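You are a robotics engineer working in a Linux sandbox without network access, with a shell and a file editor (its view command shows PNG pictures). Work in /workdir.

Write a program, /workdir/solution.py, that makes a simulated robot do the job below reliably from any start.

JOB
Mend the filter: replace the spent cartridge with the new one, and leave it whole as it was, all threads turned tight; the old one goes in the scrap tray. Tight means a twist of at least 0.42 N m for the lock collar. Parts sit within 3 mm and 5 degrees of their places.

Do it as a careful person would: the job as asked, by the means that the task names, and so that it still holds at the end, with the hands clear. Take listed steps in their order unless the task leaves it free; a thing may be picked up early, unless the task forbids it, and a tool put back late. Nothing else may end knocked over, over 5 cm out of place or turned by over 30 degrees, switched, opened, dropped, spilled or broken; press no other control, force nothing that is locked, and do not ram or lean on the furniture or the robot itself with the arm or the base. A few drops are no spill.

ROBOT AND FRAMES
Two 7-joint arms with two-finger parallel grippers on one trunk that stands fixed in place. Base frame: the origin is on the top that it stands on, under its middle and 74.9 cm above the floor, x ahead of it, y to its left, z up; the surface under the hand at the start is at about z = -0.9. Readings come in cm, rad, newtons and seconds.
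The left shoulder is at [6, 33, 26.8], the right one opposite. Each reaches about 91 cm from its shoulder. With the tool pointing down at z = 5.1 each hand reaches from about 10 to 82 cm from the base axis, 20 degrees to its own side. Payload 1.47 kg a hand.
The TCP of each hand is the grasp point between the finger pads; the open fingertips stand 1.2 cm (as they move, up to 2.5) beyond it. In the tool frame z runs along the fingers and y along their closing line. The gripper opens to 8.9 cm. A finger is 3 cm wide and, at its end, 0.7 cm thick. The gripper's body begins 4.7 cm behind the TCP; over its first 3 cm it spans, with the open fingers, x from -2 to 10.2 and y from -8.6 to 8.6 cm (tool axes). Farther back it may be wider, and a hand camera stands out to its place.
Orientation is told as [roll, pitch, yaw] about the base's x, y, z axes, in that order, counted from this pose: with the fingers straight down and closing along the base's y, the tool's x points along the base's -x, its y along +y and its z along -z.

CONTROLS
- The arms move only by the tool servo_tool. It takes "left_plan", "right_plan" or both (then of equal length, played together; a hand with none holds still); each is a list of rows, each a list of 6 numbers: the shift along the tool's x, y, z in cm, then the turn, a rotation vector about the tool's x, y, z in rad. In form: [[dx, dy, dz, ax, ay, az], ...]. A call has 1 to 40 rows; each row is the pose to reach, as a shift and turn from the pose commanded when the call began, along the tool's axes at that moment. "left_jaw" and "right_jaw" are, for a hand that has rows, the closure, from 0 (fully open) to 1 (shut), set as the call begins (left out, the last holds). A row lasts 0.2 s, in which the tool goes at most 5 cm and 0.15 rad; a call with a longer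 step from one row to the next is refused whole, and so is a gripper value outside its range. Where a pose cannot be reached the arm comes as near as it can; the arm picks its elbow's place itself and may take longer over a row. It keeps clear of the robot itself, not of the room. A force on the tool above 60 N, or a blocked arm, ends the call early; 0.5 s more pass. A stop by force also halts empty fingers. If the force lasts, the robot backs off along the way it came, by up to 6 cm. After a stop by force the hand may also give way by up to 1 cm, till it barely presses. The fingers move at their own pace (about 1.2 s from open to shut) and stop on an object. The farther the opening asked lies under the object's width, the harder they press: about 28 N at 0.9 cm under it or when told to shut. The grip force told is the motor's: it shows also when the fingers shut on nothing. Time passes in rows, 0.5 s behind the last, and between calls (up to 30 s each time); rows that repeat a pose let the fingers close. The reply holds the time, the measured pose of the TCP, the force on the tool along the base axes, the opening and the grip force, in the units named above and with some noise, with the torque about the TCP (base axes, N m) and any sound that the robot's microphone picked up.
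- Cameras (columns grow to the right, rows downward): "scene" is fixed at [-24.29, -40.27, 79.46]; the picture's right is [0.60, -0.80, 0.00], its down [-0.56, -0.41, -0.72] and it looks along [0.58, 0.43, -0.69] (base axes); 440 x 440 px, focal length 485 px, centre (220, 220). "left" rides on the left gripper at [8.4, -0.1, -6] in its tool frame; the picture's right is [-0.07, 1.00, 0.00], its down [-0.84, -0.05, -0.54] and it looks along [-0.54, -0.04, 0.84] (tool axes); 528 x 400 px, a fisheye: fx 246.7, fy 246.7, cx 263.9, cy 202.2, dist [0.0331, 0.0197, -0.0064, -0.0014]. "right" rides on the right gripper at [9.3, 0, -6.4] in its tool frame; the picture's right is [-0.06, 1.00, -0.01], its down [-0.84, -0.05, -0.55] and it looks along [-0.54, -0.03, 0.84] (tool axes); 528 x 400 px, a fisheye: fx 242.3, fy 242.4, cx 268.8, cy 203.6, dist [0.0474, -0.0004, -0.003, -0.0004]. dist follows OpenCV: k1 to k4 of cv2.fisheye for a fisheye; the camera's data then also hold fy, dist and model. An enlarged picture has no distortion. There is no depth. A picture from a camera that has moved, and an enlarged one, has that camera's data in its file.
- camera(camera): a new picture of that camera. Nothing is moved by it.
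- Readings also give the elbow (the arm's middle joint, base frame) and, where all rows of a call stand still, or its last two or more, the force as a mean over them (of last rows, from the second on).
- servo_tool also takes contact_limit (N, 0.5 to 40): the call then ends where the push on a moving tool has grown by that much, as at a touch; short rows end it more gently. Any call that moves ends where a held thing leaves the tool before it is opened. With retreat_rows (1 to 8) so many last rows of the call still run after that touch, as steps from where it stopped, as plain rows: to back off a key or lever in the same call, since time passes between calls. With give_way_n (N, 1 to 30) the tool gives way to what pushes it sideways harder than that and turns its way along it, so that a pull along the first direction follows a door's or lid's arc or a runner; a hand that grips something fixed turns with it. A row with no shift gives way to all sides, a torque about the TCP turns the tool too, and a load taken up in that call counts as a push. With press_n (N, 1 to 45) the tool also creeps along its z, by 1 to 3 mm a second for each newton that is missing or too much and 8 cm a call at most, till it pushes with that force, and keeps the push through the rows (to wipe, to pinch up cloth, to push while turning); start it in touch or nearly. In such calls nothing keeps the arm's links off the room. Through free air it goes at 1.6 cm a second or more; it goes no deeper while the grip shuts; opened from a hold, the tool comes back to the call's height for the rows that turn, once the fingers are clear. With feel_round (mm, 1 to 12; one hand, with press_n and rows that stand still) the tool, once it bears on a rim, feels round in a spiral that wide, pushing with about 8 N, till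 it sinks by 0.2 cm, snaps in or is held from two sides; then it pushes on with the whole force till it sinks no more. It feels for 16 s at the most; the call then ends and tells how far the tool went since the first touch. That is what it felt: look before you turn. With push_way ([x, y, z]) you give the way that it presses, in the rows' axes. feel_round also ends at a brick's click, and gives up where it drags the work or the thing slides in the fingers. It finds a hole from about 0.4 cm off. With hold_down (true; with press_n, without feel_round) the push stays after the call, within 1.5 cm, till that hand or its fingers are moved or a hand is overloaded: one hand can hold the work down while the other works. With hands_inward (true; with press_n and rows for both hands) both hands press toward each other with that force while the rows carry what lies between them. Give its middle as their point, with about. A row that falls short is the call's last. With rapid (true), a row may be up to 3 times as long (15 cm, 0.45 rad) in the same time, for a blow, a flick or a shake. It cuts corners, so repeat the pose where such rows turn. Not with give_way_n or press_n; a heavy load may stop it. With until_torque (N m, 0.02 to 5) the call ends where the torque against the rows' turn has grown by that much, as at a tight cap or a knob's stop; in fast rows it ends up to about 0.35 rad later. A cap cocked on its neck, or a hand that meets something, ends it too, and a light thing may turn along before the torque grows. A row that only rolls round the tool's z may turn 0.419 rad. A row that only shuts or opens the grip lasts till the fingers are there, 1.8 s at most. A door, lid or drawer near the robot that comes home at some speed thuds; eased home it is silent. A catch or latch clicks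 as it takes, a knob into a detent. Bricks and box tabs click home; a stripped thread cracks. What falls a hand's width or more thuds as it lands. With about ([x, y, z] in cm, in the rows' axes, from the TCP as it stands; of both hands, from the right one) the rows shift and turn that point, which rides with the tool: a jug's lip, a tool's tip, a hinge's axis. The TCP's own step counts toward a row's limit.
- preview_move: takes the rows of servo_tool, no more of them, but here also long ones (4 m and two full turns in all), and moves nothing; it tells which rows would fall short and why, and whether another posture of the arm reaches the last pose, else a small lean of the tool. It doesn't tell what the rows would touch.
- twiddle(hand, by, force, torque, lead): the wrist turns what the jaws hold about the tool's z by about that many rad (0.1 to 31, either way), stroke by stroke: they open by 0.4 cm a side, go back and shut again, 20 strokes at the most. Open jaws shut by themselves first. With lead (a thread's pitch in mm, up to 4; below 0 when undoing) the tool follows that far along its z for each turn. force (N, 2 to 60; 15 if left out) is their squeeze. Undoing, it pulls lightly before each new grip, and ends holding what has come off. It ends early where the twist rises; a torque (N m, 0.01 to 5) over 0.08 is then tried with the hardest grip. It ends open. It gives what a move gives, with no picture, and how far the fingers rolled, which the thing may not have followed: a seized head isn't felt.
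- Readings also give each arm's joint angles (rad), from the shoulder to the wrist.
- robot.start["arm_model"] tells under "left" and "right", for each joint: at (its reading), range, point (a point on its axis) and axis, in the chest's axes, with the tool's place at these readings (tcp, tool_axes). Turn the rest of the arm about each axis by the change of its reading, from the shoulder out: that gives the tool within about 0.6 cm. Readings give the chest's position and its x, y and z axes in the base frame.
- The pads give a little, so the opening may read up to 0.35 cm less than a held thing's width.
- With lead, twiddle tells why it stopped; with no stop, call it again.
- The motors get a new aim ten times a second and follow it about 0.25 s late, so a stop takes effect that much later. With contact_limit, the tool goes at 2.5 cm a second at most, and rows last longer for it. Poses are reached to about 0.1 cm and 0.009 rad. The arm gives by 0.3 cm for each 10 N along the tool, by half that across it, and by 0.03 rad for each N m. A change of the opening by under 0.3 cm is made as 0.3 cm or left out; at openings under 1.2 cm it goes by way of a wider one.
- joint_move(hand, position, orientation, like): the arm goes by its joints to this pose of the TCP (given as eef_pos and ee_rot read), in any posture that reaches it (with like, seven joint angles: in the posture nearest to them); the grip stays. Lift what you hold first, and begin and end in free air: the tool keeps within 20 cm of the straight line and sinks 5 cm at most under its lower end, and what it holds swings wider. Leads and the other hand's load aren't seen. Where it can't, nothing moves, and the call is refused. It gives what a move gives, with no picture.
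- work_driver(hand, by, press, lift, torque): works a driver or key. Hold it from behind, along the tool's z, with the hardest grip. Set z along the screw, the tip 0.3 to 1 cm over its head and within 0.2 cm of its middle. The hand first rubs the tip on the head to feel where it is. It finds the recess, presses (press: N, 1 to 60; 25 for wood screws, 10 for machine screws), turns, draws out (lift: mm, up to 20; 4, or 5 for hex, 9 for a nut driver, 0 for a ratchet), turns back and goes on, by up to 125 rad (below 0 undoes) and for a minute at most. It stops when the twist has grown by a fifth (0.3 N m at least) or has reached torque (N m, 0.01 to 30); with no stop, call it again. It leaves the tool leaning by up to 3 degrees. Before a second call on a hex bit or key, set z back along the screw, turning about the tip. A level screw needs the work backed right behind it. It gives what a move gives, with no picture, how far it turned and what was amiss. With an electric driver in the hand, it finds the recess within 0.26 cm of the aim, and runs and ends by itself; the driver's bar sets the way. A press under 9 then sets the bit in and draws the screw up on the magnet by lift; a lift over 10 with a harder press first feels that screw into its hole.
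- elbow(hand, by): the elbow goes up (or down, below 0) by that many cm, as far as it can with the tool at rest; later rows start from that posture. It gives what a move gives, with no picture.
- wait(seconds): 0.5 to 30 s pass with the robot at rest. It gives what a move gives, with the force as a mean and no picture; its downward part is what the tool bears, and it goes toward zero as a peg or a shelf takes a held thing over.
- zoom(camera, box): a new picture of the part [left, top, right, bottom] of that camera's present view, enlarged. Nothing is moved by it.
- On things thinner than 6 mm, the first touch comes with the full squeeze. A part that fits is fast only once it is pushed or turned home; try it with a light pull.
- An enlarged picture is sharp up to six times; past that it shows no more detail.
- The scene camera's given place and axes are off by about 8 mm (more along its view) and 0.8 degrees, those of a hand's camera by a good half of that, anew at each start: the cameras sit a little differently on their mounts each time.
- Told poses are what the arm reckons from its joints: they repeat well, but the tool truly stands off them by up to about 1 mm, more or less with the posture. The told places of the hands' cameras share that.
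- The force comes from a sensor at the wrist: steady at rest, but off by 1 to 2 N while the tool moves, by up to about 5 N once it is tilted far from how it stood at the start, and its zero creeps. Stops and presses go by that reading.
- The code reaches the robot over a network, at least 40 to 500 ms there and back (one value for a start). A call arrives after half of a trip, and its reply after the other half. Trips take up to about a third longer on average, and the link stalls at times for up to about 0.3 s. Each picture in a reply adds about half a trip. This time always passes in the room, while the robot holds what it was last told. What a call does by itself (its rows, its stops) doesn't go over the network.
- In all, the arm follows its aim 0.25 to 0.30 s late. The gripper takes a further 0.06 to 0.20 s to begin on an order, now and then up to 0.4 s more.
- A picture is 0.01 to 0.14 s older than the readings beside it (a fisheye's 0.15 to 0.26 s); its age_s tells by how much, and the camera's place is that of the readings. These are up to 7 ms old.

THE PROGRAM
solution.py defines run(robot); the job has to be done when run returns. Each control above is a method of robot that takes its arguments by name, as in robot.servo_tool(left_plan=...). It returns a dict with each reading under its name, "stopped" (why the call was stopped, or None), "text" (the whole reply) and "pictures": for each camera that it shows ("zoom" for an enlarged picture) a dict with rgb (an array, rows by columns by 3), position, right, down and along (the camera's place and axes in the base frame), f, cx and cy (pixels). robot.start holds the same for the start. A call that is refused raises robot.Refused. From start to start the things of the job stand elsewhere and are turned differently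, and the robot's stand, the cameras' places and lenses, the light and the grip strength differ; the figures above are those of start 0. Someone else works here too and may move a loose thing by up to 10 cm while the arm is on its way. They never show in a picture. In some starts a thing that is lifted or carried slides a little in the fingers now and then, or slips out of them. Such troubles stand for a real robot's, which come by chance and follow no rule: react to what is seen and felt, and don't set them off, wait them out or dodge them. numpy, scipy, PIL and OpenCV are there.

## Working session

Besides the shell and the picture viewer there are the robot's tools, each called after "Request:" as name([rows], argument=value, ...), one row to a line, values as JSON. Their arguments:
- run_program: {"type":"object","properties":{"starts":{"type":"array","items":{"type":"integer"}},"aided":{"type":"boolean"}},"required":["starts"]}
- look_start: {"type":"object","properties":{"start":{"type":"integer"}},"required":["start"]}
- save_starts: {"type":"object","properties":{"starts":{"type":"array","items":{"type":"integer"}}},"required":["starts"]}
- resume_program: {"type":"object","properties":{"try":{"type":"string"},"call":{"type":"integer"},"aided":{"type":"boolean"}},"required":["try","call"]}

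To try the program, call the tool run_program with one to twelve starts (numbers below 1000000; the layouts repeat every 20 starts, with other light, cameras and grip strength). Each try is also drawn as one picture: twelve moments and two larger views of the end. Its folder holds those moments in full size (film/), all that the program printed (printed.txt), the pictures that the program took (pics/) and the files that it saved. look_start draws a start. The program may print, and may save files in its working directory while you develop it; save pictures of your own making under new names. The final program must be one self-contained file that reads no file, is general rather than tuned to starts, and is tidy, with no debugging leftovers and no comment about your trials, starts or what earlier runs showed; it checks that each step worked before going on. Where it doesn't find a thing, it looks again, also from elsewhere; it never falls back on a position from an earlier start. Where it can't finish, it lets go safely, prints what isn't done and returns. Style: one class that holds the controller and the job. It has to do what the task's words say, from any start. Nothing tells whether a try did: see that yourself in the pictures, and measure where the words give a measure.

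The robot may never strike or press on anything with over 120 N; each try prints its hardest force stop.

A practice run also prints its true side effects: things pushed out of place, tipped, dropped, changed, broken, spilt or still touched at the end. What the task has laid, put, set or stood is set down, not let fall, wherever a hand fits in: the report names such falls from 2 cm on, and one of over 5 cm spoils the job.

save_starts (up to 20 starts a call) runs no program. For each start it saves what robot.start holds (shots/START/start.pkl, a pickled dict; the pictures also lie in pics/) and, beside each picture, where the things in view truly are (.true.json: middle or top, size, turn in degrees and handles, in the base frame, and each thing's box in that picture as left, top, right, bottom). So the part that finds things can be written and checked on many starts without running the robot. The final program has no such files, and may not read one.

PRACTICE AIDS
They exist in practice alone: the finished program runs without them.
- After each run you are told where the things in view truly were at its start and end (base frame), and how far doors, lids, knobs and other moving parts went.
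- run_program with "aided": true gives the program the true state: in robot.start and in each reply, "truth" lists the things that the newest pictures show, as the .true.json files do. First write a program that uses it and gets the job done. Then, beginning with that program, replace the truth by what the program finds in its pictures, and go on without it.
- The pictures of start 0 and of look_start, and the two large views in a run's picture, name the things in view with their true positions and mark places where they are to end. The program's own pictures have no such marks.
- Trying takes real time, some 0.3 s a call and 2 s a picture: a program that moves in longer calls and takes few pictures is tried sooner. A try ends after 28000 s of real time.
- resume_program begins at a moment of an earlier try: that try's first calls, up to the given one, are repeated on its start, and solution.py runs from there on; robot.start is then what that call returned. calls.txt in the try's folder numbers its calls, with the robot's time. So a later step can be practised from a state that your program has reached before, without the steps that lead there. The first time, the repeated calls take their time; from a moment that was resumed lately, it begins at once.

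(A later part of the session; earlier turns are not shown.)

```bash
cd /workdir && cat dev/p0_head.py dev/p0d_consts.py dev/p0b_vision.py dev/p0c_parts.py
```

```text
"""Replaces the cartridge of the shower filter.

Lengths are in cm and angles in rad. A hand's pose is the vector [x, y, z, azimuth, lean]: the camera's
side of the hand faces the azimuth, and the wrist leans that way from upright by the lean. The filter's
measures are those of a filter with a collar 6 cm wide; the size of the real one is measured.
"""
import contextlib
import functools

import cv2
import numpy as np
from scipy import ndimage, optimize
from scipy.spatial.transform import Rotation

UP = np.array([0.0, 0.0, 1.0])
FINGERS_DOWN = np.diag([-1.0, 1.0, -1.0])
SHOULDER = {"left": np.array([6.0, 33.0]), "right": np.array([6.0, -33.0])}
SIDE = {"left": 1.0, "right": -1.0}
FULL_GAP = 8.9
SHOULDER_HEIGHT, ARM_FOLDED, ARM_STRETCHED = 26.8, 12.5, 63.5
WRIST, WRIST_OFFSET = 24.7, 7.6
MAX_ROWS = 40
HIGH = 38.0


def heading(azimuth):
    return np.array([np.cos(azimuth), np.sin(azimuth)])


def bearing(vector):
    return np.arctan2(vector[1], vector[0])


def nearest_turn(angle, near):
    """The angle, changed by whole turns to lie nearest to another."""
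    return near + (angle - near + np.pi) % (2 * np.pi) - np.pi


def axes_of(pose):
    """The tool's axes, as columns, at a pose."""
    return Rotation.from_euler("yz", [-pose[4], pose[3] - np.pi]).as_matrix() @ FINGERS_DOWN


def raised(pose, by):
    return pose + np.array([0.0, 0.0, by, 0.0, 0.0])


def line(start, end, step, turn=0.135):
    """Evenly spaced poses that lead from one pose to another."""
    way = end - start
    count = max(1, int(np.ceil(max(np.linalg.norm(way[:3]) / step, np.linalg.norm(way[3:]) / turn))))
    return list(np.linspace(start, end, count + 1)[1:])


def project(view, points):
    """The pixels at which a view shows points of the base frame."""
    local = (np.atleast_2d(points) - view["position"]) @ view["axes"]
    if view.get("model") == "fisheye":
        radius = np.maximum(np.hypot(local[:, 0], local[:, 1]), 1e-9)
        angle = np.minimum(np.arctan2(radius, local[:, 2]), 1.5)
        gain = angle * np.polyval([*view["dist"][::-1], 1.0], angle ** 2) / radius
    else:
        gain = 1.0 / np.maximum(local[:, 2], 0.1)
    return local[:, :2] * gain[:, None] * [view["f"], view.get("fy", view["f"])] + [view["cx"], view["cy"]]


def rays(view, pixels):
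    """The unit directions, in the base frame, in which a view's pixels look."""
    flat = (np.atleast_2d(pixels) - [view["cx"], view["cy"]]) / [view["f"], view.get("fy", view["f"])]
    radius = np.maximum(np.linalg.norm(flat, axis=1), 1e-9)
    angle = np.arctan(radius)
    if view.get("model") == "fisheye":
        for _ in range(8):
            angle = radius / np.polyval([*view["dist"][::-1], 1.0], angle ** 2)
    return np.c_[flat * (np.sin(angle) / radius)[:, None], np.cos(angle)] @ view["axes"].T


def on_level(view, pixels, z):
    """Where the pixels' rays meet the level plane at the height z."""
    ways = rays(view, pixels)
    return view["position"] + ways * ((z - view["position"][2]) / np.minimum(ways[:, 2:], -1e-3))


NEW, SPENT, SCREEN, BOWL = "new cartridge", "spent cartridge", "screen", "bowl"
# Each part is round. Its outline runs through corners (height, radius, colour), where the colour says
# whether the stretch up to that corner has the part's telling colour (1), hasn't (-1) or may have (0).
CARTRIDGE = np.array([(0.0, 0.0, 0), (0.05, 1.85, -1), (1.35, 1.83, -1), (5.0, 1.82, 1), (5.85, 1.85, -1), (6.1, 1.62, -1),
                      (6.2, 1.0, -1), (6.65, 1.02, 0), (8.6, 1.02, -1), (8.78, 0.85, -1), (8.8, 0.0, -1)])
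SHAPE = {NEW: CARTRIDGE,
         SPENT: np.abs(CARTRIDGE),
         SCREEN: np.array([(0.0, 0.0, 0), (0.02, 1.45, 1), (0.65, 1.43, 1), (2.2, 1.43, -1), (2.85, 1.45, 1),
                           (2.99, 1.33, 1), (3.0, 0.0, 1)]),
         BOWL: np.array([(0.0, 0.0, 0), (0.01, 2.95, 0), (1.95, 2.95, 0), (2.0, 2.25, 1), (2.5, 2.25, 1), (7.8, 2.25, -1),
                         (8.2, 2.25, -1), (8.68, 1.95, -1), (8.7, 0.95, -1), (10.1, 0.95, 0), (10.19, 0.85, -1), (10.2, 0.0, -1)])}
LIKELY = 0.12
SEAT = {NEW: 4.0, SPENT: 4.0, SCREEN: 10.2, BOWL: 5.2}
# Heights over a part's foot: of its coloured band, and of the point that is gripped.
BAND = {NEW: 3.2, SPENT: 3.2, SCREEN: 1.5, BOWL: 1.2}
GRIP = {NEW: 3.8, SPENT: 3.8, SCREEN: 1.3, BOWL: 5.3}
# Heights of a part over its seat: where it is well clear, and below which it has entered and can't fall off.
CLEAR = {NEW: 3.5, SPENT: 3.5, SCREEN: 5.0, BOWL: 11.5}
ENTERED = {NEW: 1.05, SCREEN: 2.0, BOWL: 0.7}
WIDTH = {NEW: 3.7, SPENT: 3.7, SCREEN: 2.9, BOWL: 4.5}
COLLAR_WIDTH, COLLAR_HEIGHT, PITCH = 6.0, 5.1, 0.3
COLLAR_LEAN = 0.83
TIGHT = 0.8
# Leans with which a part is gripped, and for each the lean with which it is then set down.
UPRIGHT, SLANTED, AHEAD, BACK = 0.0, -0.5, 0.5, -1.07
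SETTING_LEAN = {UPRIGHT: UPRIGHT, SLANTED: SLANTED, AHEAD: BACK, BACK: AHEAD}
# The points of the tool that go on the axis of the collar, and on that of another part.
PAD, PINCH = np.array([-0.4, 0.0, 1.3]), np.array([0.0, 0.0, 1.8])
FINGERTIP = 2.45
# The robot's own pillars on the table: (x, y, radius, top).
PILLARS = [(0.0, 0.0, 5.0, 14.0), (4.5, 0.0, 3.5, 13.0), (-1.0, 0.0, 3.0, 80.0), (6.0, 33.0, 10.0, 35.0), (6.0, -33.0, 10.0, 35.0)]
# Balls that fill the gripper and the wrist, in the tool's axes: (x, y, z, radius).
HAND = np.array([(0, 6.5, -5.8, 2.0), (0, -6.5, -5.8, 2.0), (0, 3, -7, 2.5), (0, -3, -7, 2.5), (9.3, 0, -7, 2.3),
                 (5.5, 0, -10, 2.5), (-3.6, 0, -10, 2.5), (0, 0, -12, 4.5), (0, 0, -18, 5.0), (0, 0, -25, 6.0)])


RIVETS = np.array([[5.0, 3.5], [-5.0, 3.5], [-5.0, -3.5], [5.0, -3.5]])
RIVET_HEIGHT = 0.65
PLATE_HALF = np.array([6.0, 4.5])
FILTER_HEIGHT = 15.4


def tones(view):
    """Redness, blueness and lightness of each pixel, as logarithms against the table's colour."""
    light = np.log(cv2.GaussianBlur(view["rgb"].astype(np.float32), (0, 0), 0.7) + 8.0)
    level = light.min(axis=2)
    low, high = np.percentile(level, [65, 90])
    light -= np.median(light[(level >= low) & (level <= high)], axis=0)
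    return light[..., 0] - light[..., 1], light[..., 2] - light[..., 1], light.mean(axis=2)


def plan_grid(middle, reach, step):
    """The [x, y] of the cells of a square plan."""
    ticks = np.arange(-reach, reach + step / 2, step)
    return np.dstack(np.meshgrid(ticks, ticks)) + middle[:2]


def from_above(view, image, cells, z):
    """What an image of the view holds for the cells of a plan at the height z; zero outside of it."""
    flat = cells.reshape(-1, 2)
    pixels = project(view, np.c_[flat, np.full(len(flat), z)]).reshape(cells.shape).astype(np.float32)
    return cv2.remap(image.astype(np.float32), pixels, None, cv2.INTER_LINEAR)


def disc(radius):
    return cv2.getStructuringElement(cv2.MORPH_ELLIPSE, (2 * radius + 1, 2 * radius + 1))


def peaks(score, apart, least):
    """Index arrays of the local maxima of a score, best first."""
    rows, columns = np.nonzero((score == ndimage.maximum_filter(score, 2 * apart + 1)) & (score > least))
    kept = []
    for index in np.argsort(-score[rows, columns]):
        if all(np.hypot(rows[index] - rows[other], columns[index] - columns[other]) > apart for other in kept):
            kept.append(index)
    return rows[kept], columns[kept]


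def matched_points(views):
    """Points in space, from the features that two successive views share."""
    sift = cv2.SIFT_create(contrastThreshold=0.02)
    features = [sift.detectAndCompute(cv2.cvtColor(view["rgb"], cv2.COLOR_RGB2GRAY), None) for view in views]
    points = []
    for one, two, (keys1, marks1), (keys2, marks2) in zip(views, views[1:], features, features[1:]):
        if min(len(keys1), len(keys2)) < 2:
            continue
        for best, second in cv2.BFMatcher().knnMatch(marks1, marks2, k=2):
            if best.distance < 0.85 * second.distance:
                ways = np.c_[rays(one, keys1[best.queryIdx].pt)[0], -rays(two, keys2[best.trainIdx].pt)[0]]
                base = two["position"] - one["position"]
                depths = np.linalg.lstsq(ways, base, rcond=None)[0]
                if np.linalg.norm(ways @ depths - base) < 0.8 and 15.0 < depths.min() < 100.0:
                    points.append(one["position"] + depths[0] * ways[:, 0])
    return np.reshape(points, (-1, 3))


def find_leaflet(views):
    """The leaning face of the leaflet: a point on it, its normal, its level direction and half its width."""
    points = matched_points(views)
    points = points[(points[:, 2] > 0.0) & (points[:, 2] < 32.0)]
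    chance, face = np.random.default_rng(0), points[:0]
    for _ in range(1500 if len(points) >= 3 else 0):
        first, second, third = points[chance.choice(len(points), 3, replace=False)]
        normal = np.cross(second - first, third - first)
        normal /= max(np.linalg.norm(normal), 1e-9)
        if 0.25 < abs(normal[2]) < 0.8:
            near = points[np.abs((points - first) @ normal) < 0.6]
            face = near if len(near) > len(face) else face
    if len(face) < 20:
        return None
    normal = np.linalg.svd(face - face.mean(axis=0))[2][2]
    normal *= np.sign(normal[2])
    level = np.cross(UP, normal) / np.linalg.norm(normal[:2])
    low, high = np.percentile((face - face.mean(axis=0)) @ level, [2, 98])
    return {"point": face.mean(axis=0) + level * (low + high) / 2, "normal": normal, "level": level,
            "half": max(46.0 - (high - low) / 2, (high - low) / 2 + 4.0)}


def find_plates(views):
    """The places that may be the filter's dark blue plate, likeliest first."""
    cells = plan_grid(np.array([35.0, 0.0]), 45.0, 0.5)
    dark, seen = np.zeros(cells.shape[:2]), np.full(cells.shape[:2], 0.5)
    for view in views:
        red, blue, light = tones(view)
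        dark += from_above(view, (light < -0.4) * np.clip((blue - red + 0.1) / 0.3, 0.0, 1.0), cells, 0.0)
        seen += from_above(view, np.ones_like(light), cells, 0.0)
    score = cv2.filter2D(dark / seen, -1, disc(14) / disc(14).sum())
    return cells[peaks(score, 14, 0.15)]


def outline_tray(views, table):
    """The red tray's middle, the direction of one side and its half sizes; None if no view shows it whole."""
    found = []
    for view in views:
        mask = cv2.morphologyEx((tones(view)[0] > 0.45).astype(np.uint8), cv2.MORPH_OPEN, disc(2))
        for outline in cv2.findContours(mask, cv2.RETR_EXTERNAL, cv2.CHAIN_APPROX_NONE)[0]:
            rim = on_level(view, outline[:, 0], table + 2.6)[:, :2].astype(np.float32)
            middle, size, angle = cv2.minAreaRect(rim)
            if 9.0 < min(size) and max(size) < 18.0 and cv2.contourArea(rim) > 0.7 * size[0] * size[1]:
                slant = np.linalg.norm(middle - view["position"][:2]) / (view["position"][2] - table)
                found.append((slant, {"middle": np.array(middle), "turn": np.radians(angle), "half": np.array(size) / 2,
                                      "top": table + 3.2}))
    return min(found, key=lambda pair: pair[0])[1] if found else None


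def find_rivets(view, near):
    """The pixels of the small bright discs on dark ground around a place on the table."""
    cells = plan_grid(near, 9.5, 0.05)
    light = from_above(view, tones(view)[2], cells, 0.0)
    bright = np.clip(cv2.morphologyEx(light, cv2.MORPH_TOPHAT, disc(11)) / 0.3 - 0.3, 0.0, 1.0)
    core = np.pad(disc(8), 6).astype(np.float32)
    ring = disc(14) - np.pad(disc(9), 5).astype(np.float32)
    score = cv2.GaussianBlur(cv2.filter2D(bright, -1, core / core.sum() - 1.5 * ring / ring.sum()), (0, 0), 1.0)
    places = cells[peaks(score, 20, 0.45)]
    return project(view, np.c_[places, np.zeros(len(places))])


def rivet_places(x, y, table, turn, scale):
    flat = [x, y] + scale * RIVETS @ [heading(turn), heading(turn + np.pi / 2)]
    return np.c_[flat, np.full(4, table + scale * RIVET_HEIGHT)]


def match_rivets(views, near):
    """A rough [x, y, table, turn, scale] of the plate, and (view, rivet's number, pixel) of each rivet seen."""
    spots = [(view, pixel) for view in views for pixel in find_rivets(view, near)]
    if len(spots) < 3:
        return None, []
    places = np.array([on_level(view, pixel, 0.0)[0, :2] for view, pixel in spots])
    middles = plan_grid(near, 3.0, 0.4).reshape(-1, 2)
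    best, plate = -1.0, None
    for turn in np.arange(0.0, np.pi, 0.05):
        for scale in (0.88, 0.94, 1.0, 1.06, 1.12):
            corners = middles[:, None] + rivet_places(0, 0, 0, turn, scale)[:, :2]
            score = np.exp(-((corners[:, :, None] - places) ** 2).sum(axis=3)).sum(axis=(1, 2))
            if score.max() > best:
                best, plate = score.max(), np.r_[middles[score.argmax()], -RIVET_HEIGHT, turn, scale]
    gaps = np.linalg.norm(places[:, None] - rivet_places(*plate)[:, :2], axis=2)
    return plate, [(view, gap.argmin(), pixel) for (view, pixel), gap in zip(spots, gaps) if gap.min() < 1.6]


def corrected(view, error):
    """The view with the camera shifted and turned on its mount by an error in the tool's axes."""
    (place, axes), tool = view["told"], view["tool"][1]
    return dict(view, position=place + tool @ error[:3], axes=Rotation.from_rotvec(tool @ error[3:]).as_matrix() @ axes)


def fit_plate(plate, sightings, top=None):
    """Fits the plate and the camera's mount error to the rivets seen, and to the filter's top if it was felt."""
    def misses(values):
        corners = rivet_places(*values[:5])
        return np.array([(on_level(corrected(view, values[5:]), pixel, corners[0, 2])[0] - corners[number])[:2]
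                         for view, number, pixel in sightings])

    def residuals(values):
        felt = 0.0 if top is None else (values[2] + FILTER_HEIGHT * values[4] - top) / 0.03
        soft = np.arcsinh(misses(values).ravel() / 0.05)
        return np.r_[soft, values[5:8] / 0.4, values[8:] / 0.008, felt]

    values = optimize.least_squares(residuals, np.r_[plate, np.zeros(6)], x_scale=[1, 1, 1, .1, .1, 1, 1, 1, .02, .02, .02]).x
    return values[:5], values[5:], int((np.linalg.norm(misses(values), axis=1) < 0.2).sum())


def colour_mask(view, name):
    """How well each pixel matches a part's telling colour, from 0 to 1."""
    red, blue, light = tones(view)
    margins = {NEW: (blue - red - 0.25, blue - 0.1),
               SPENT: (red - blue - 0.25, -blue - 0.6 * red),
               SCREEN: (-red - 0.22, -red - 2.0 * blue),
               BOWL: ((-light - 1.0) / 3.0, 0.3 - red + blue)}[name]
    return np.clip(0.5 + np.minimum(*margins) / 0.1, 0.0, 1.0)


def round_points(view, spots, feet, axes):
    """Spots (height, radius, angle from the camera's side) on a round part, for each of several feet and axes.

    A part's axis is as long as the scale of the filter."""
    side = np.cross(axes, view["position"] - feet)
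    side /= np.linalg.norm(side, axis=1, keepdims=True)
    frames = np.stack([axes, np.cross(side, axes), side * np.linalg.norm(axes[0])], axis=1)
    return feet[:, None] + np.c_[spots[:, 0], spots[:, 1:2] * heading(spots[:, 2]).T] @ frames


def visible_spots(view, shape, foot, axis):
    """The spots of a part that the camera sees: on its surface, with their colours, and on its edges, with their ways."""
    eye = view["position"] - foot
    eye = np.array([eye @ axis, np.linalg.norm(np.cross(eye, axis)), 0.0]) / (axis @ axis)
    surface, edges = [], []
    for start, end in zip(shape, shape[1:]):
        count = int(np.ceil(np.linalg.norm((end - start)[:2]) / 0.35))
        for height, radius, _ in np.linspace(start, end, 2 * count + 1)[1::2]:
            surface += [(height, radius, angle, end[2]) for angle in np.linspace(-3.0, 3.0, int(9 * radius) + 1)]
            if abs(end[1] - start[1]) < 0.05:
                grazing = np.arccos(min(radius / eye[1], 1.0))
                edges += [(height, radius, sign * grazing, 0.02, 0.0, 0.0) for sign in (1, -1)]
        edges += [(*end[:2], angle, 0.0, 0.0, 0.02) for angle in np.linspace(-3.0, 3.0, int(16 * end[1]))]

    def seen(spots):
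        points = np.c_[spots[:, 0], (spots[:, 1:2] + 0.04) * heading(spots[:, 2]).T]
        sight = points + np.geomspace(0.005, 0.6, 16)[:, None, None] * (eye - points)
        inside = np.linalg.norm(sight[..., 1:], axis=2) < np.interp(sight[..., 0], shape[:, 0], shape[:, 1])
        return spots[~inside.any(axis=0)]

    return seen(np.array(surface)), seen(np.array(edges))


def slopes(view, blur):
    """The gradients of the picture's three colours, across and down."""
    light = cv2.GaussianBlur(np.log(view["rgb"].astype(np.float32) + 20.0), (0, 0), blur)
    return [cv2.Sobel(light, -1, *way) * blur / 8.0 for way in ((1, 0), (0, 1))]


def agreement(view, mask, gradients, spots, feet, axes):
    """How well the picture agrees with a part at each of several places: in colour and in edges, each 1 at best."""
    def pixels(spots):
        return project(view, round_points(view, spots, feet, axes).reshape(-1, 3)).reshape(len(feet), -1, 2).astype(np.float32)

    surface, edges = spots
    coloured, plain = surface[:, 3] > 0, surface[:, 3] < 0
    colour = cv2.remap(mask, pixels(surface), None, cv2.INTER_LINEAR) @ (coloured / (coloured.sum() + 1) - plain / (plain.sum() + 1))
    places = pixels(edges)
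    ways = pixels(edges[:, :3] + edges[:, 3:]) - places
    ways /= np.linalg.norm(ways, axis=2, keepdims=True) + 1e-6
    right, down = (cv2.remap(gradient, places, None, cv2.INTER_LINEAR) for gradient in gradients)
    across = np.linalg.norm(right * ways[..., 1:] - down * ways[..., :1], axis=2)
    along = np.linalg.norm(right * ways[..., :1] + down * ways[..., 1:], axis=2)
    return colour, (np.maximum(across - 2.0 * along, 0.0) / (across + 0.04)).mean(axis=1)


def fit_part(view, mask, shape, place, start):
    """Searches round an [x, y] or [x, y, azimuth], which place() turns into a foot and axis. Gives the best score and these."""
    chance, spread = np.random.default_rng(0), np.array([2.0, 2.0, 0.9])[:len(start)]
    values = start + np.r_[np.zeros((1, len(start))), chance.uniform(-1.0, 1.0, (100 * len(start), len(start)))] * spread
    pixel = np.linalg.norm(place(values)[0][0] - view["position"]) / view["f"]
    for blur, shrink in ((0.12, 0.25), (0.1, 0.12), (0.07, 0.06), (0.05, 0.03), (0.035, 0.015), (0.035, 0.0)):
        feet, axes = place(values)
        spots = visible_spots(view, shape, feet[0], axes[0])
        colour, edges = agreement(view, mask, slopes(view, max(blur / pixel, 0.7)), spots, feet, axes)
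        best = np.argsort(-edges - 0.5 * colour)[:10]
        values = np.r_[values[best], chance.normal(np.repeat(values[best], 5 * len(start), axis=0), shrink * spread)]
    fit_part.last = colour[best[0]], edges[best[0]]  #DBG
    return colour[best[0]] * edges[best[0]], feet[best[0]], axes[best[0]]


def turned_right(view, foot, axis):
    """The screen's foot and axis, with its ends swapped if the dark bore isn't at the foot."""
    top = foot + SHAPE[SCREEN][-1, 0] * axis
    foot_seen = (view["position"] - (foot + top) / 2) @ axis < 0.0
    spots = np.array([(0.0, radius, angle) for radius in (0.5, 1.25) for angle in np.linspace(-3.0, 3.0, 20)])
    pixels = project(view, round_points(view, spots, np.array([foot if foot_seen else top]), axis[None])[0])
    bore, rim = np.median(cv2.remap(tones(view)[2], pixels.reshape(2, -1, 2).astype(np.float32), None, cv2.INTER_LINEAR), axis=1)
    turned_right.last = rim - bore  #DBG
    return (foot, axis) if (rim - bore > 0.35) == foot_seen else (top, -axis)


def colour_patches(view, mask, z):
    """The places, at the height z, of the mask's patches that are of a part's size, largest first."""
    _, _, boxes, pixels = cv2.connectedComponentsWithStats(cv2.morphologyEx((mask > 0.5).astype(np.uint8), cv2.MORPH_OPEN, disc(1)))
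    if len(pixels) < 2:
        return []
    places = on_level(view, pixels[1:], z)
    areas = boxes[1:, 4] * (np.linalg.norm(places - view["position"], axis=1) / view["f"]) ** 2
    return [places[index] for index in np.argsort(-areas) if 1.0 < areas[index] < 60.0][:4]
```

```bash
cd /workdir && cat dev/p1_arm.py dev/p2_room.py dev/p3_find.py
```

```text
class FilterMender:
    """Controls the arms, finds the parts and does the job. A step that fails raises RuntimeError."""

    def __init__(self, robot):
        self.robot = robot
        self.state = dict(robot.start)
        self.hand = "right"
        self.aim, self.azimuth, self.mount, self.mount_error = {}, {}, {}, {}
        for self.hand in SIDE:
            place, axes = self.aim[self.hand] = self.measured()
            wrist = bearing(place[:2] - SHOULDER[self.hand]) + SIDE[self.hand] * self.reading("joint angles")[6]
            self.azimuth[self.hand] = nearest_turn(bearing(axes[:, 0]), wrist)
            lens = robot.start["pictures"][self.hand]
            self.mount[self.hand] = dict(lens, position=(lens["position"] - place) @ axes,
                                         axes=axes.T @ np.c_[lens["right"], lens["down"], lens["along"]])
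            self.mount_error[self.hand] = np.zeros(6)
        self.table, self.scale = 0.0, 1.0
        self.leaflet = self.tray = self.plate = self.axis = None
        self.parts, self.unreached = {}, []
        self.held = self.hold = self.setting_lean = None
        self.collar_offset, self.loose_turn = np.zeros(2), 0.0

    # ---------------------------------------------------------------- the arm

    def reading(self, name):
        return np.array(self.state[f"{self.hand}_{name}"], float)

    def measured(self):
        return self.reading("eef_pos"), Rotation.from_euler("xyz", self.reading("ee_rot")).as_matrix() @ FINGERS_DOWN

    def pose(self):
        """The pose at which the working hand is aimed."""
        place, axes = self.aim[self.hand]
        azimuth = nearest_turn(bearing(axes[:, 1]) + np.pi / 2, self.azimuth[self.hand])
        return np.r_[place, azimuth, np.arctan2(-axes[2, 0], -axes[2, 2])]

    def play(self, path, gap=None, **options):
        """Leads the hand through the poses, a row each. Tells whether it reached the last one unstopped."""
        if gap is not None:
            options[f"{self.hand}_jaw"] = float(np.clip(1.0 - gap / FULL_GAP, 0.0, 1.0))
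        for first in range(0, len(path), MAX_ROWS):
            part = [self.pose(), *path[first:first + MAX_ROWS]]
            place, axes = self.aim[self.hand]
            rows = [np.r_[(pose[:3] - place) @ axes, Rotation.from_matrix(axes.T @ axes_of(pose)).as_rotvec()].tolist()
                    for pose in part[1:]]
            self.state.update(self.robot.servo_tool(**{f"{self.hand}_plan": rows}, **options))
            if not self.follow_aim(part, yielded="press_n" in options):
                self.log("  short", part[-1], self.pose(), str(self.state["stopped"]).replace("the force on the tool changed by as much as was asked", "TOUCH|").split("|")[0][:250])  #DBG
                return False
        return True

    def follow_aim(self, path, yielded):
        """Keeps track of the commanded pose, from which the next rows count."""
        place, axes = self.measured()

        def miss(pose):
            return np.r_[place - pose[:3], 8.0 * Rotation.from_matrix(axes @ axes_of(pose).T).as_rotvec()]

        arrived = not self.state["stopped"] and np.linalg.norm(miss(path[-1])) < 0.6
        last = path[-1] if arrived else min(path, key=lambda pose: np.linalg.norm(miss(pose)))
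        self.azimuth[self.hand] = last[3]
        self.aim[self.hand] = place, axes
        if arrived and not yielded:
            loaded = self.reading("gripper_force") > 5.0 and last[4] > 0.1
            drift = (0.0 if loaded else 0.3) * miss(last)
            self.aim[self.hand] = last[:3] + drift[:3], Rotation.from_rotvec(drift[3:] / 8.0).as_matrix() @ axes_of(last)
        return arrived

    def move(self, *poses, step=4.0, rest=0, **options):
        """Goes straight from pose to pose, then rests for some rows."""
        path = [self.pose()]
        for pose in poses:
            path += line(path[-1], np.asarray(pose, float), step)
        return self.play(path[1:] + [path[-1]] * rest, **options)

    def raise_elbow(self):
        """Brings the elbow back up if it has swung out, which keeps the forearm clear of the table's things."""
        place, axes = self.measured()
        forward = bearing(place[:2] - WRIST * axes[:2, 2] - SHOULDER[self.hand])
        out = (self.reading("elbow")[:2] - SHOULDER[self.hand]) @ heading(forward + np.pi / 2)
        if abs(out) > 7.0:
            with contextlib.suppress(self.robot.Refused):
                self.state.update(self.robot.elbow(hand=self.hand, by=30.0))
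                self.log("  elbow", out, self.reading("elbow"), self.reading("joint angles"), self.measured()[0] - place, self.state["stopped"])  #DBG

    def set_gap(self, gap):
        """Drives the fingers toward an opening and returns the one at which they stop."""
        jaw = float(np.clip(1.0 - gap / FULL_GAP, 0.0, 1.0))
        self.state.update(self.robot.servo_tool(**{f"{self.hand}_plan": [[0.0] * 6], f"{self.hand}_jaw": jaw}))
        return float(self.reading("finger_gap"))

    # ---------------------------------------------------------------- the camera

    def photograph(self, point=None, reach=8.0):
        """A picture from the working hand: the whole view, or what lies within reach of a point, enlarged."""
        place, axes = self.measured()
        if point is None:
            view = self.robot.camera(camera=self.hand)["pictures"][self.hand]
        else:
            lens = self.mount[self.hand]
            local = (point - place) @ axes
            height, width = lens["rgb"].shape[:2]
            half = min(lens["f"] * reach / np.linalg.norm(local - lens["position"]), height / 2 - 1)
            middle = np.clip(project(lens, local)[0], half, [width - half, height - half])
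            box = np.r_[middle - half, middle + half].tolist()
            view = self.robot.zoom(camera=self.hand, box=box)["pictures"]["zoom"]
        view = dict(view, tool=(place, axes), told=(view["position"], np.c_[view["right"], view["down"], view["along"]]))
        self.dump(view)  #DBG
        return corrected(view, self.mount_error[self.hand])

    # ---------------------------------------------------------------- keeping clear

    def height(self, over_table):
        """The z of a height on the filter."""
        return self.table + self.scale * over_table

    def room_around(self, points, ignore=()):
        """The distance of each point from the nearest known thing on the table."""
        pillars = list(PILLARS)
        if self.plate and "filter" not in ignore:
            pillars += [(*self.axis, 2.7 * self.scale, self.height(5.2)), (*self.axis, 3.5 * self.scale, self.height(2.0))]
        for name, (foot, axis) in self.parts.items():
            if name != self.held and name not in ignore:
                for height, radius, _ in SHAPE[name]:
                    x, y, z = foot + height * axis
                    pillars.append((x, y, radius * self.scale, z + radius * np.linalg.norm(axis[:2])))
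        pillars = np.array(pillars)
        aside = np.linalg.norm(points[:, None, :2] - pillars[:, :2], axis=2) - pillars[:, 2]
        room = np.maximum(aside, points[:, 2:] - pillars[:, 3]).min(axis=1)
        for name, box in (("filter", self.plate), ("tray", self.tray)):
            if box and name not in ignore:
                offset = (points[:, :2] - box["middle"]) @ np.c_[heading(box["turn"]), heading(box["turn"] + np.pi / 2)]
                room = np.minimum(room, np.maximum((np.abs(offset) - box["half"]).max(axis=1), points[:, 2] - box["top"]))
        if self.leaflet:
            offset = points - self.leaflet["point"]
            room = np.minimum(room, np.max([offset @ self.leaflet["normal"] - 1.0, points[:, 2] - 29.0,
                                            np.abs(offset @ self.leaflet["level"]) - self.leaflet["half"]], axis=0))
        return room

    def finger_balls(self, gap=None):
        half = (self.reading("finger_gap") if gap is None else gap) / 2
        return [(0.0, side * (half + out), z, radius) for side in (1, -1)
                for out, z, radius in ((0.0, 1.0, 1.5), (0.6, -1.2, 1.7), (1.6, -3.4, 1.9))]

    def clearance(self, pose, gap=None, ignore=()):
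        """The least distance between the hand at a pose, with what it holds, and the things on the table."""
        balls = self.finger_balls(gap)
        if self.held:
            foot, axis = self.hold
            balls += [(*(foot + (height + 0.7 * radius) * axis), radius * self.scale) for height, radius, _ in SHAPE[self.held]]
        balls = np.r_[HAND, balls]
        return (self.room_around(pose[:3] + balls[:, :3] @ axes_of(pose).T, ignore) - balls[:, 3]).min()

    def span(self, pose):
        """The distance from the shoulder to the wrist's joint at a pose."""
        along = axes_of(pose)[:, 2]
        way = pose[:3] - WRIST * along - np.r_[SHOULDER[self.hand], SHOULDER_HEIGHT]
        return np.hypot(way @ along, np.linalg.norm(np.cross(way, along)) - WRIST_OFFSET)

    def in_reach(self, pose, spare=0.0):
        """Whether the arm is long enough for a pose, can fold to it, and has no need to go round the trunk."""
        wrist = pose[:2] - WRIST * axes_of(pose)[:2, 2]
        return ARM_FOLDED + spare < self.span(pose) < ARM_STRETCHED - spare and bearing(wrist - SHOULDER[self.hand]) < 1.47

    def has_failed(self, pose):
        """Whether the hand has been unable to get to a pose like this."""
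        return any(np.linalg.norm((pose - other) * [0.2, 0.2, 0.0, 3.0, 5.0]) < 1.0 for other in self.unreached)

    def lifted_to(self, pose, level):
        """The pose raised to a level, and drawn toward the shoulder as far as the arm's reach asks."""
        lifted = raised(pose, max(level - pose[2], 0.0))
        excess = self.span(lifted) - ARM_STRETCHED
        lifted[:2] += max(excess, 0.0) * heading(bearing(SHOULDER[self.hand] - pose[:2]))
        return lifted

    def way_to(self, goal):
        """The corners of a way to a pose, level in between and as low as is clear; and whether all of it is clear."""
        start = self.pose()
        needed = min(2.5, self.clearance(start), self.clearance(goal)) - 0.1
        for level in np.arange(min(max(start[2], goal[2]), HIGH), HIGH + 1.0):
            corners = [self.lifted_to(start, level), self.lifted_to(goal, level), self.lifted_to(goal, goal[2])]
            if all(self.clearance(pose) >= needed for pose in line(*corners[:2], 1.5)):
                return corners, needed > 0.3
        return corners, False

    def travel(self, goal, **options):
        """Goes to a pose, feeling its way if there is little room. Tells whether it got there."""
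        goal = np.asarray(goal, float)
        for _ in range(3):
            self.raise_elbow()
            corners, clear = self.way_to(goal)
            if not clear: self.log("! TIGHT", self.clearance(self.pose()), self.clearance(goal))  #DBG
            if self.move(*corners, step=2.5 if self.held else 4.0, **options, **({} if clear else {"contact_limit": 10})):
                return True
            if self.state["stopped"]:
                break
        self.unreached.append(goal)
        return False

    def best_pose(self, place, point, gap, ignore=(), leans=(UPRIGHT,), attitudes=None):
        """The pose that puts a point of the tool at a place: within reach, with room, and turned no more than need be.

        The hand takes one of the attitudes (azimuth, lean), or else any azimuth with one of the leans."""
        def merit(pose):
            strain = 0.1 * abs(pose[3] - now) + 10.0 * max(abs(pose[3] - ahead) - 2.1, 0.0) + 3.0 * (pose[4] != UPRIGHT)
            return min(self.clearance(pose, gap, ignore), 3.0) + 10.0 * self.in_reach(pose) - 5.0 * self.has_failed(pose) - strain

        ahead, now = bearing(place[:2] - SHOULDER[self.hand]), self.pose()[3]
        attitudes = attitudes or [(ahead + turn, lean) for turn in np.arange(-2.1, 2.15, 0.15) for lean in leans]
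        poses = [np.r_[place, nearest_turn(azimuth, ahead), lean] for azimuth, lean in attitudes]
        return max((pose - np.r_[axes_of(pose) @ point, 0.0, 0.0] for pose in poses), key=merit)

    def free_place(self, keep_off=None):
        """A place near the filter where a part can stand with room for the hand, and off a range of azimuths."""
        places = plan_grid(self.axis, 30.0, 1.5).reshape(-1, 2)
        offsets = places - self.axis
        reach = np.linalg.norm(places - SHOULDER[self.hand], axis=1)
        off_trunk = (places - SHOULDER[self.hand]) @ heading(-0.27) + 9.5
        room = self.room_around(np.c_[places, np.full(len(places), self.table + 1.0)], ignore=["filter"])
        away = np.linalg.norm(offsets, axis=1)
        score = np.min([room, away - 5.0, reach - 15.0, 72.0 - reach, off_trunk], axis=0).clip(max=9.5)
        if keep_off is not None:
            swept = np.vstack([radius * heading(keep_off).T for radius in (8.0, 16.0)])
            score = np.minimum(score, np.linalg.norm(offsets[:, None] - swept, axis=2).min(axis=1) - 2.0)
        return places[np.argmax(score - 0.1 * away)]

    # ---------------------------------------------------------------- finding things

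    def lookouts(self):
        """Leads the hand from one high viewpoint to the next."""
        for x, y, azimuth in ((28, -22, 2.9), (25, -5, 3.1), (25, 12, 3.3), (36, 14, 1.6), (42, 0, 0.4), (38, -20, -0.8)):
            self.travel([x, y, HIGH, azimuth, 0.0], rest=2)
            yield

    def survey(self):
        """Finds the leaflet and the tray. Gives the places where the filter may be, likeliest first."""
        views = []
        for _ in self.lookouts():
            views.append(self.photograph())
            if len(views) >= 3:
                self.leaflet, self.tray = find_leaflet(views), outline_tray(views, self.table)
                places = find_plates(views)
                places = places[(self.room_around(np.c_[places, np.zeros(len(places))], ["tray"]) > 6.0) & (places[:, 0] > 10.0)]
                if len(places) and self.leaflet and self.tray:
                    break
        return places[:3]

    def feel_top(self, expected):
        """The z of what stands on the filter's axis, felt with the shut fingertips."""
        above = self.best_pose(np.r_[self.axis, expected + 3.0], FINGERTIP * UP, 0.0)
        self.travel(above)
        self.set_gap(0.0)
        self.move(raised(above, -6.0), step=0.3, contact_limit=3)
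        top = self.measured()[0][2] - FINGERTIP
        self.move(above)
        self.log("  top", top - expected)  #DBG
        return top

    def measure_filter(self, near):
        """Finds the filter's axis and size, the table's height and the camera's error. Tells whether it is there."""
        views = []
        for azimuth, along, across, z, lean in ((2.9, 0, 0, 25, 0), (1.9, 6, 0, 23, 0), (0.9, -3, 0, 27, 0),
                                                (-0.2, -2, 7, 23, 0), (-1.2, 0, -8, 24, 0), (-1.2, 12, 0, 20, 0.5)):
            place = near + along * heading(azimuth) + across * heading(azimuth + np.pi / 2)
            self.travel([*place, z, azimuth, lean], rest=2)
            views.append(self.photograph(np.r_[near, 0.0], 9.0))
        plate, sightings = match_rivets(views, near)
        if len(sightings) < 8:
            return False
        plate, _, agreeing = fit_plate(plate, sightings)
        if agreeing >= 7:
            self.set_plate(plate)
            plate, self.mount_error[self.hand], agreeing = fit_plate(plate, sightings, self.feel_top(self.height(FILTER_HEIGHT)))
            self.set_plate(plate)
        self.log("plate", plate, self.mount_error[self.hand], agreeing, len(sightings))  #DBG
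        return agreeing >= 7

    def set_plate(self, plate):
        self.fitted = plate  #DBG
        self.axis, self.table, self.scale = plate[:2], plate[2], plate[4]
        self.plate = {"middle": self.axis, "turn": plate[3], "half": PLATE_HALF * self.scale, "top": self.height(RIVET_HEIGHT)}
        self.parts[BOWL] = self.seat_of(BOWL)

    def seat_of(self, name):
        """The foot and axis of a part that sits in the filter."""
        return np.r_[self.axis, self.height(SEAT[name])], self.scale * UP

    def open_table(self, view, name):
        """Which pixels show the table where a part may stand, and not the fingers, other things or the room."""
        rows, columns = view["rgb"].shape[:2]
        pixels = np.dstack(np.meshgrid(np.arange(2, columns, 4), np.arange(2, rows, 4)))
        flat = pixels.reshape(-1, 2)
        free = np.linalg.norm(on_level(view, flat, self.table)[:, :2] - self.axis, axis=1) < 55.0
        for z in (0.0, 2.0, 4.0, 7.0, 10.0, 13.0):
            free &= self.room_around(on_level(view, flat, self.table + z), [name, "tray"]) > 0.5
        place, axes = view["tool"]
        for *middle, radius in self.finger_balls():
            free &= np.linalg.norm(np.cross(rays(view, flat), place + axes @ middle - view["position"]), axis=1) > radius + 0.5
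        return cv2.resize(free.reshape(pixels.shape[:2]).astype(np.float32), (columns, rows))

    def resting(self, name, slope, values):
        """The feet and axes of a part on the table whose axis has a slope, for each [x, y, azimuth] of its band."""
        axes = self.scale * np.c_[np.cos(slope) * heading(values[:, -1]).T, np.full(len(values), np.sin(slope))]
        lowest = self.scale * (SHAPE[name][:, :2] @ [np.sin(slope), -np.cos(slope)]).min()
        return np.c_[values[:, :2] - BAND[name] * axes[:, :2], np.full(len(values), self.table - lowest)], axes

    def fit_loose(self, view, name, places=()):
        """The best match in a view for a part on the table, standing or lying: its score, foot and axis."""
        mask, free = colour_mask(view, name), self.open_table(view, name)
        patches = colour_patches(view, mask * free, self.height(2.5))
        searches = [(np.pi / 2, place[:2]) for place in [*places, *patches]]
        searches += [(-0.1 if name == BOWL else 0.0, np.r_[place[:2], turn * np.pi / 2]) for place in patches for turn in range(4)]
        mask = np.minimum(mask, 0.5 + free)
        fits = [fit_part(view, mask, SHAPE[name], functools.partial(self.resting, name, slope), start) for slope, start in searches]
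        self.fits = fits  #DBG
        fits = [fit for fit in fits if self.room_around(fit[1][None], [*SHAPE, "tray"])[0] > 0.5]
        best = max(fits, key=lambda fit: fit[0], default=(-1.0, None, None))
        self.log("  fit", name, len(self.views) - 1, *best)  #DBG
        return best

    def spot(self, name):
        """Looks for a loose part from where the hand is: where it was last, then all around."""
        def confirm(foot, axis):
            view = self.photograph(foot + GRIP[name] * axis)
            score, *place = self.fit_loose(view, name, [foot])
            if score > LIKELY:
                self.parts[name] = turned_right(view, *place) if name == SCREEN else tuple(place)
                if name == SCREEN: self.log("  bore", turned_right.last, self.parts[name][1])  #DBG
            return score > LIKELY

        if name in self.parts and confirm(*self.parts[name]):
            return True
        score, *place = self.fit_loose(self.photograph(), name)
        return score > 0.03 and confirm(*place)

    def spot_tray(self):
        tray = outline_tray([self.photograph()], self.table)
        self.log("  tray", tray)  #DBG
        self.tray = tray or self.tray
        return tray is not None

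    def search(self, look):
        """Looks from where the hand is, then from each lookout, till the look finds its thing."""
        return look() or any(look() for _ in self.lookouts())

    def find(self, name):
        if not self.search(lambda: self.spot(name)):
            raise RuntimeError(f"the {name} wasn't found")

    def find_tray(self):
        if not self.search(self.spot_tray):
            raise RuntimeError("the scrap tray wasn't found")

    def is_seated(self, name):
        return np.linalg.norm(self.parts[name][0][:2] - self.axis) < 1.0

    def assembly(self):
        """The names of the filter and of the parts that sit in it."""
        return ["filter", *filter(self.is_seated, self.parts)]
```

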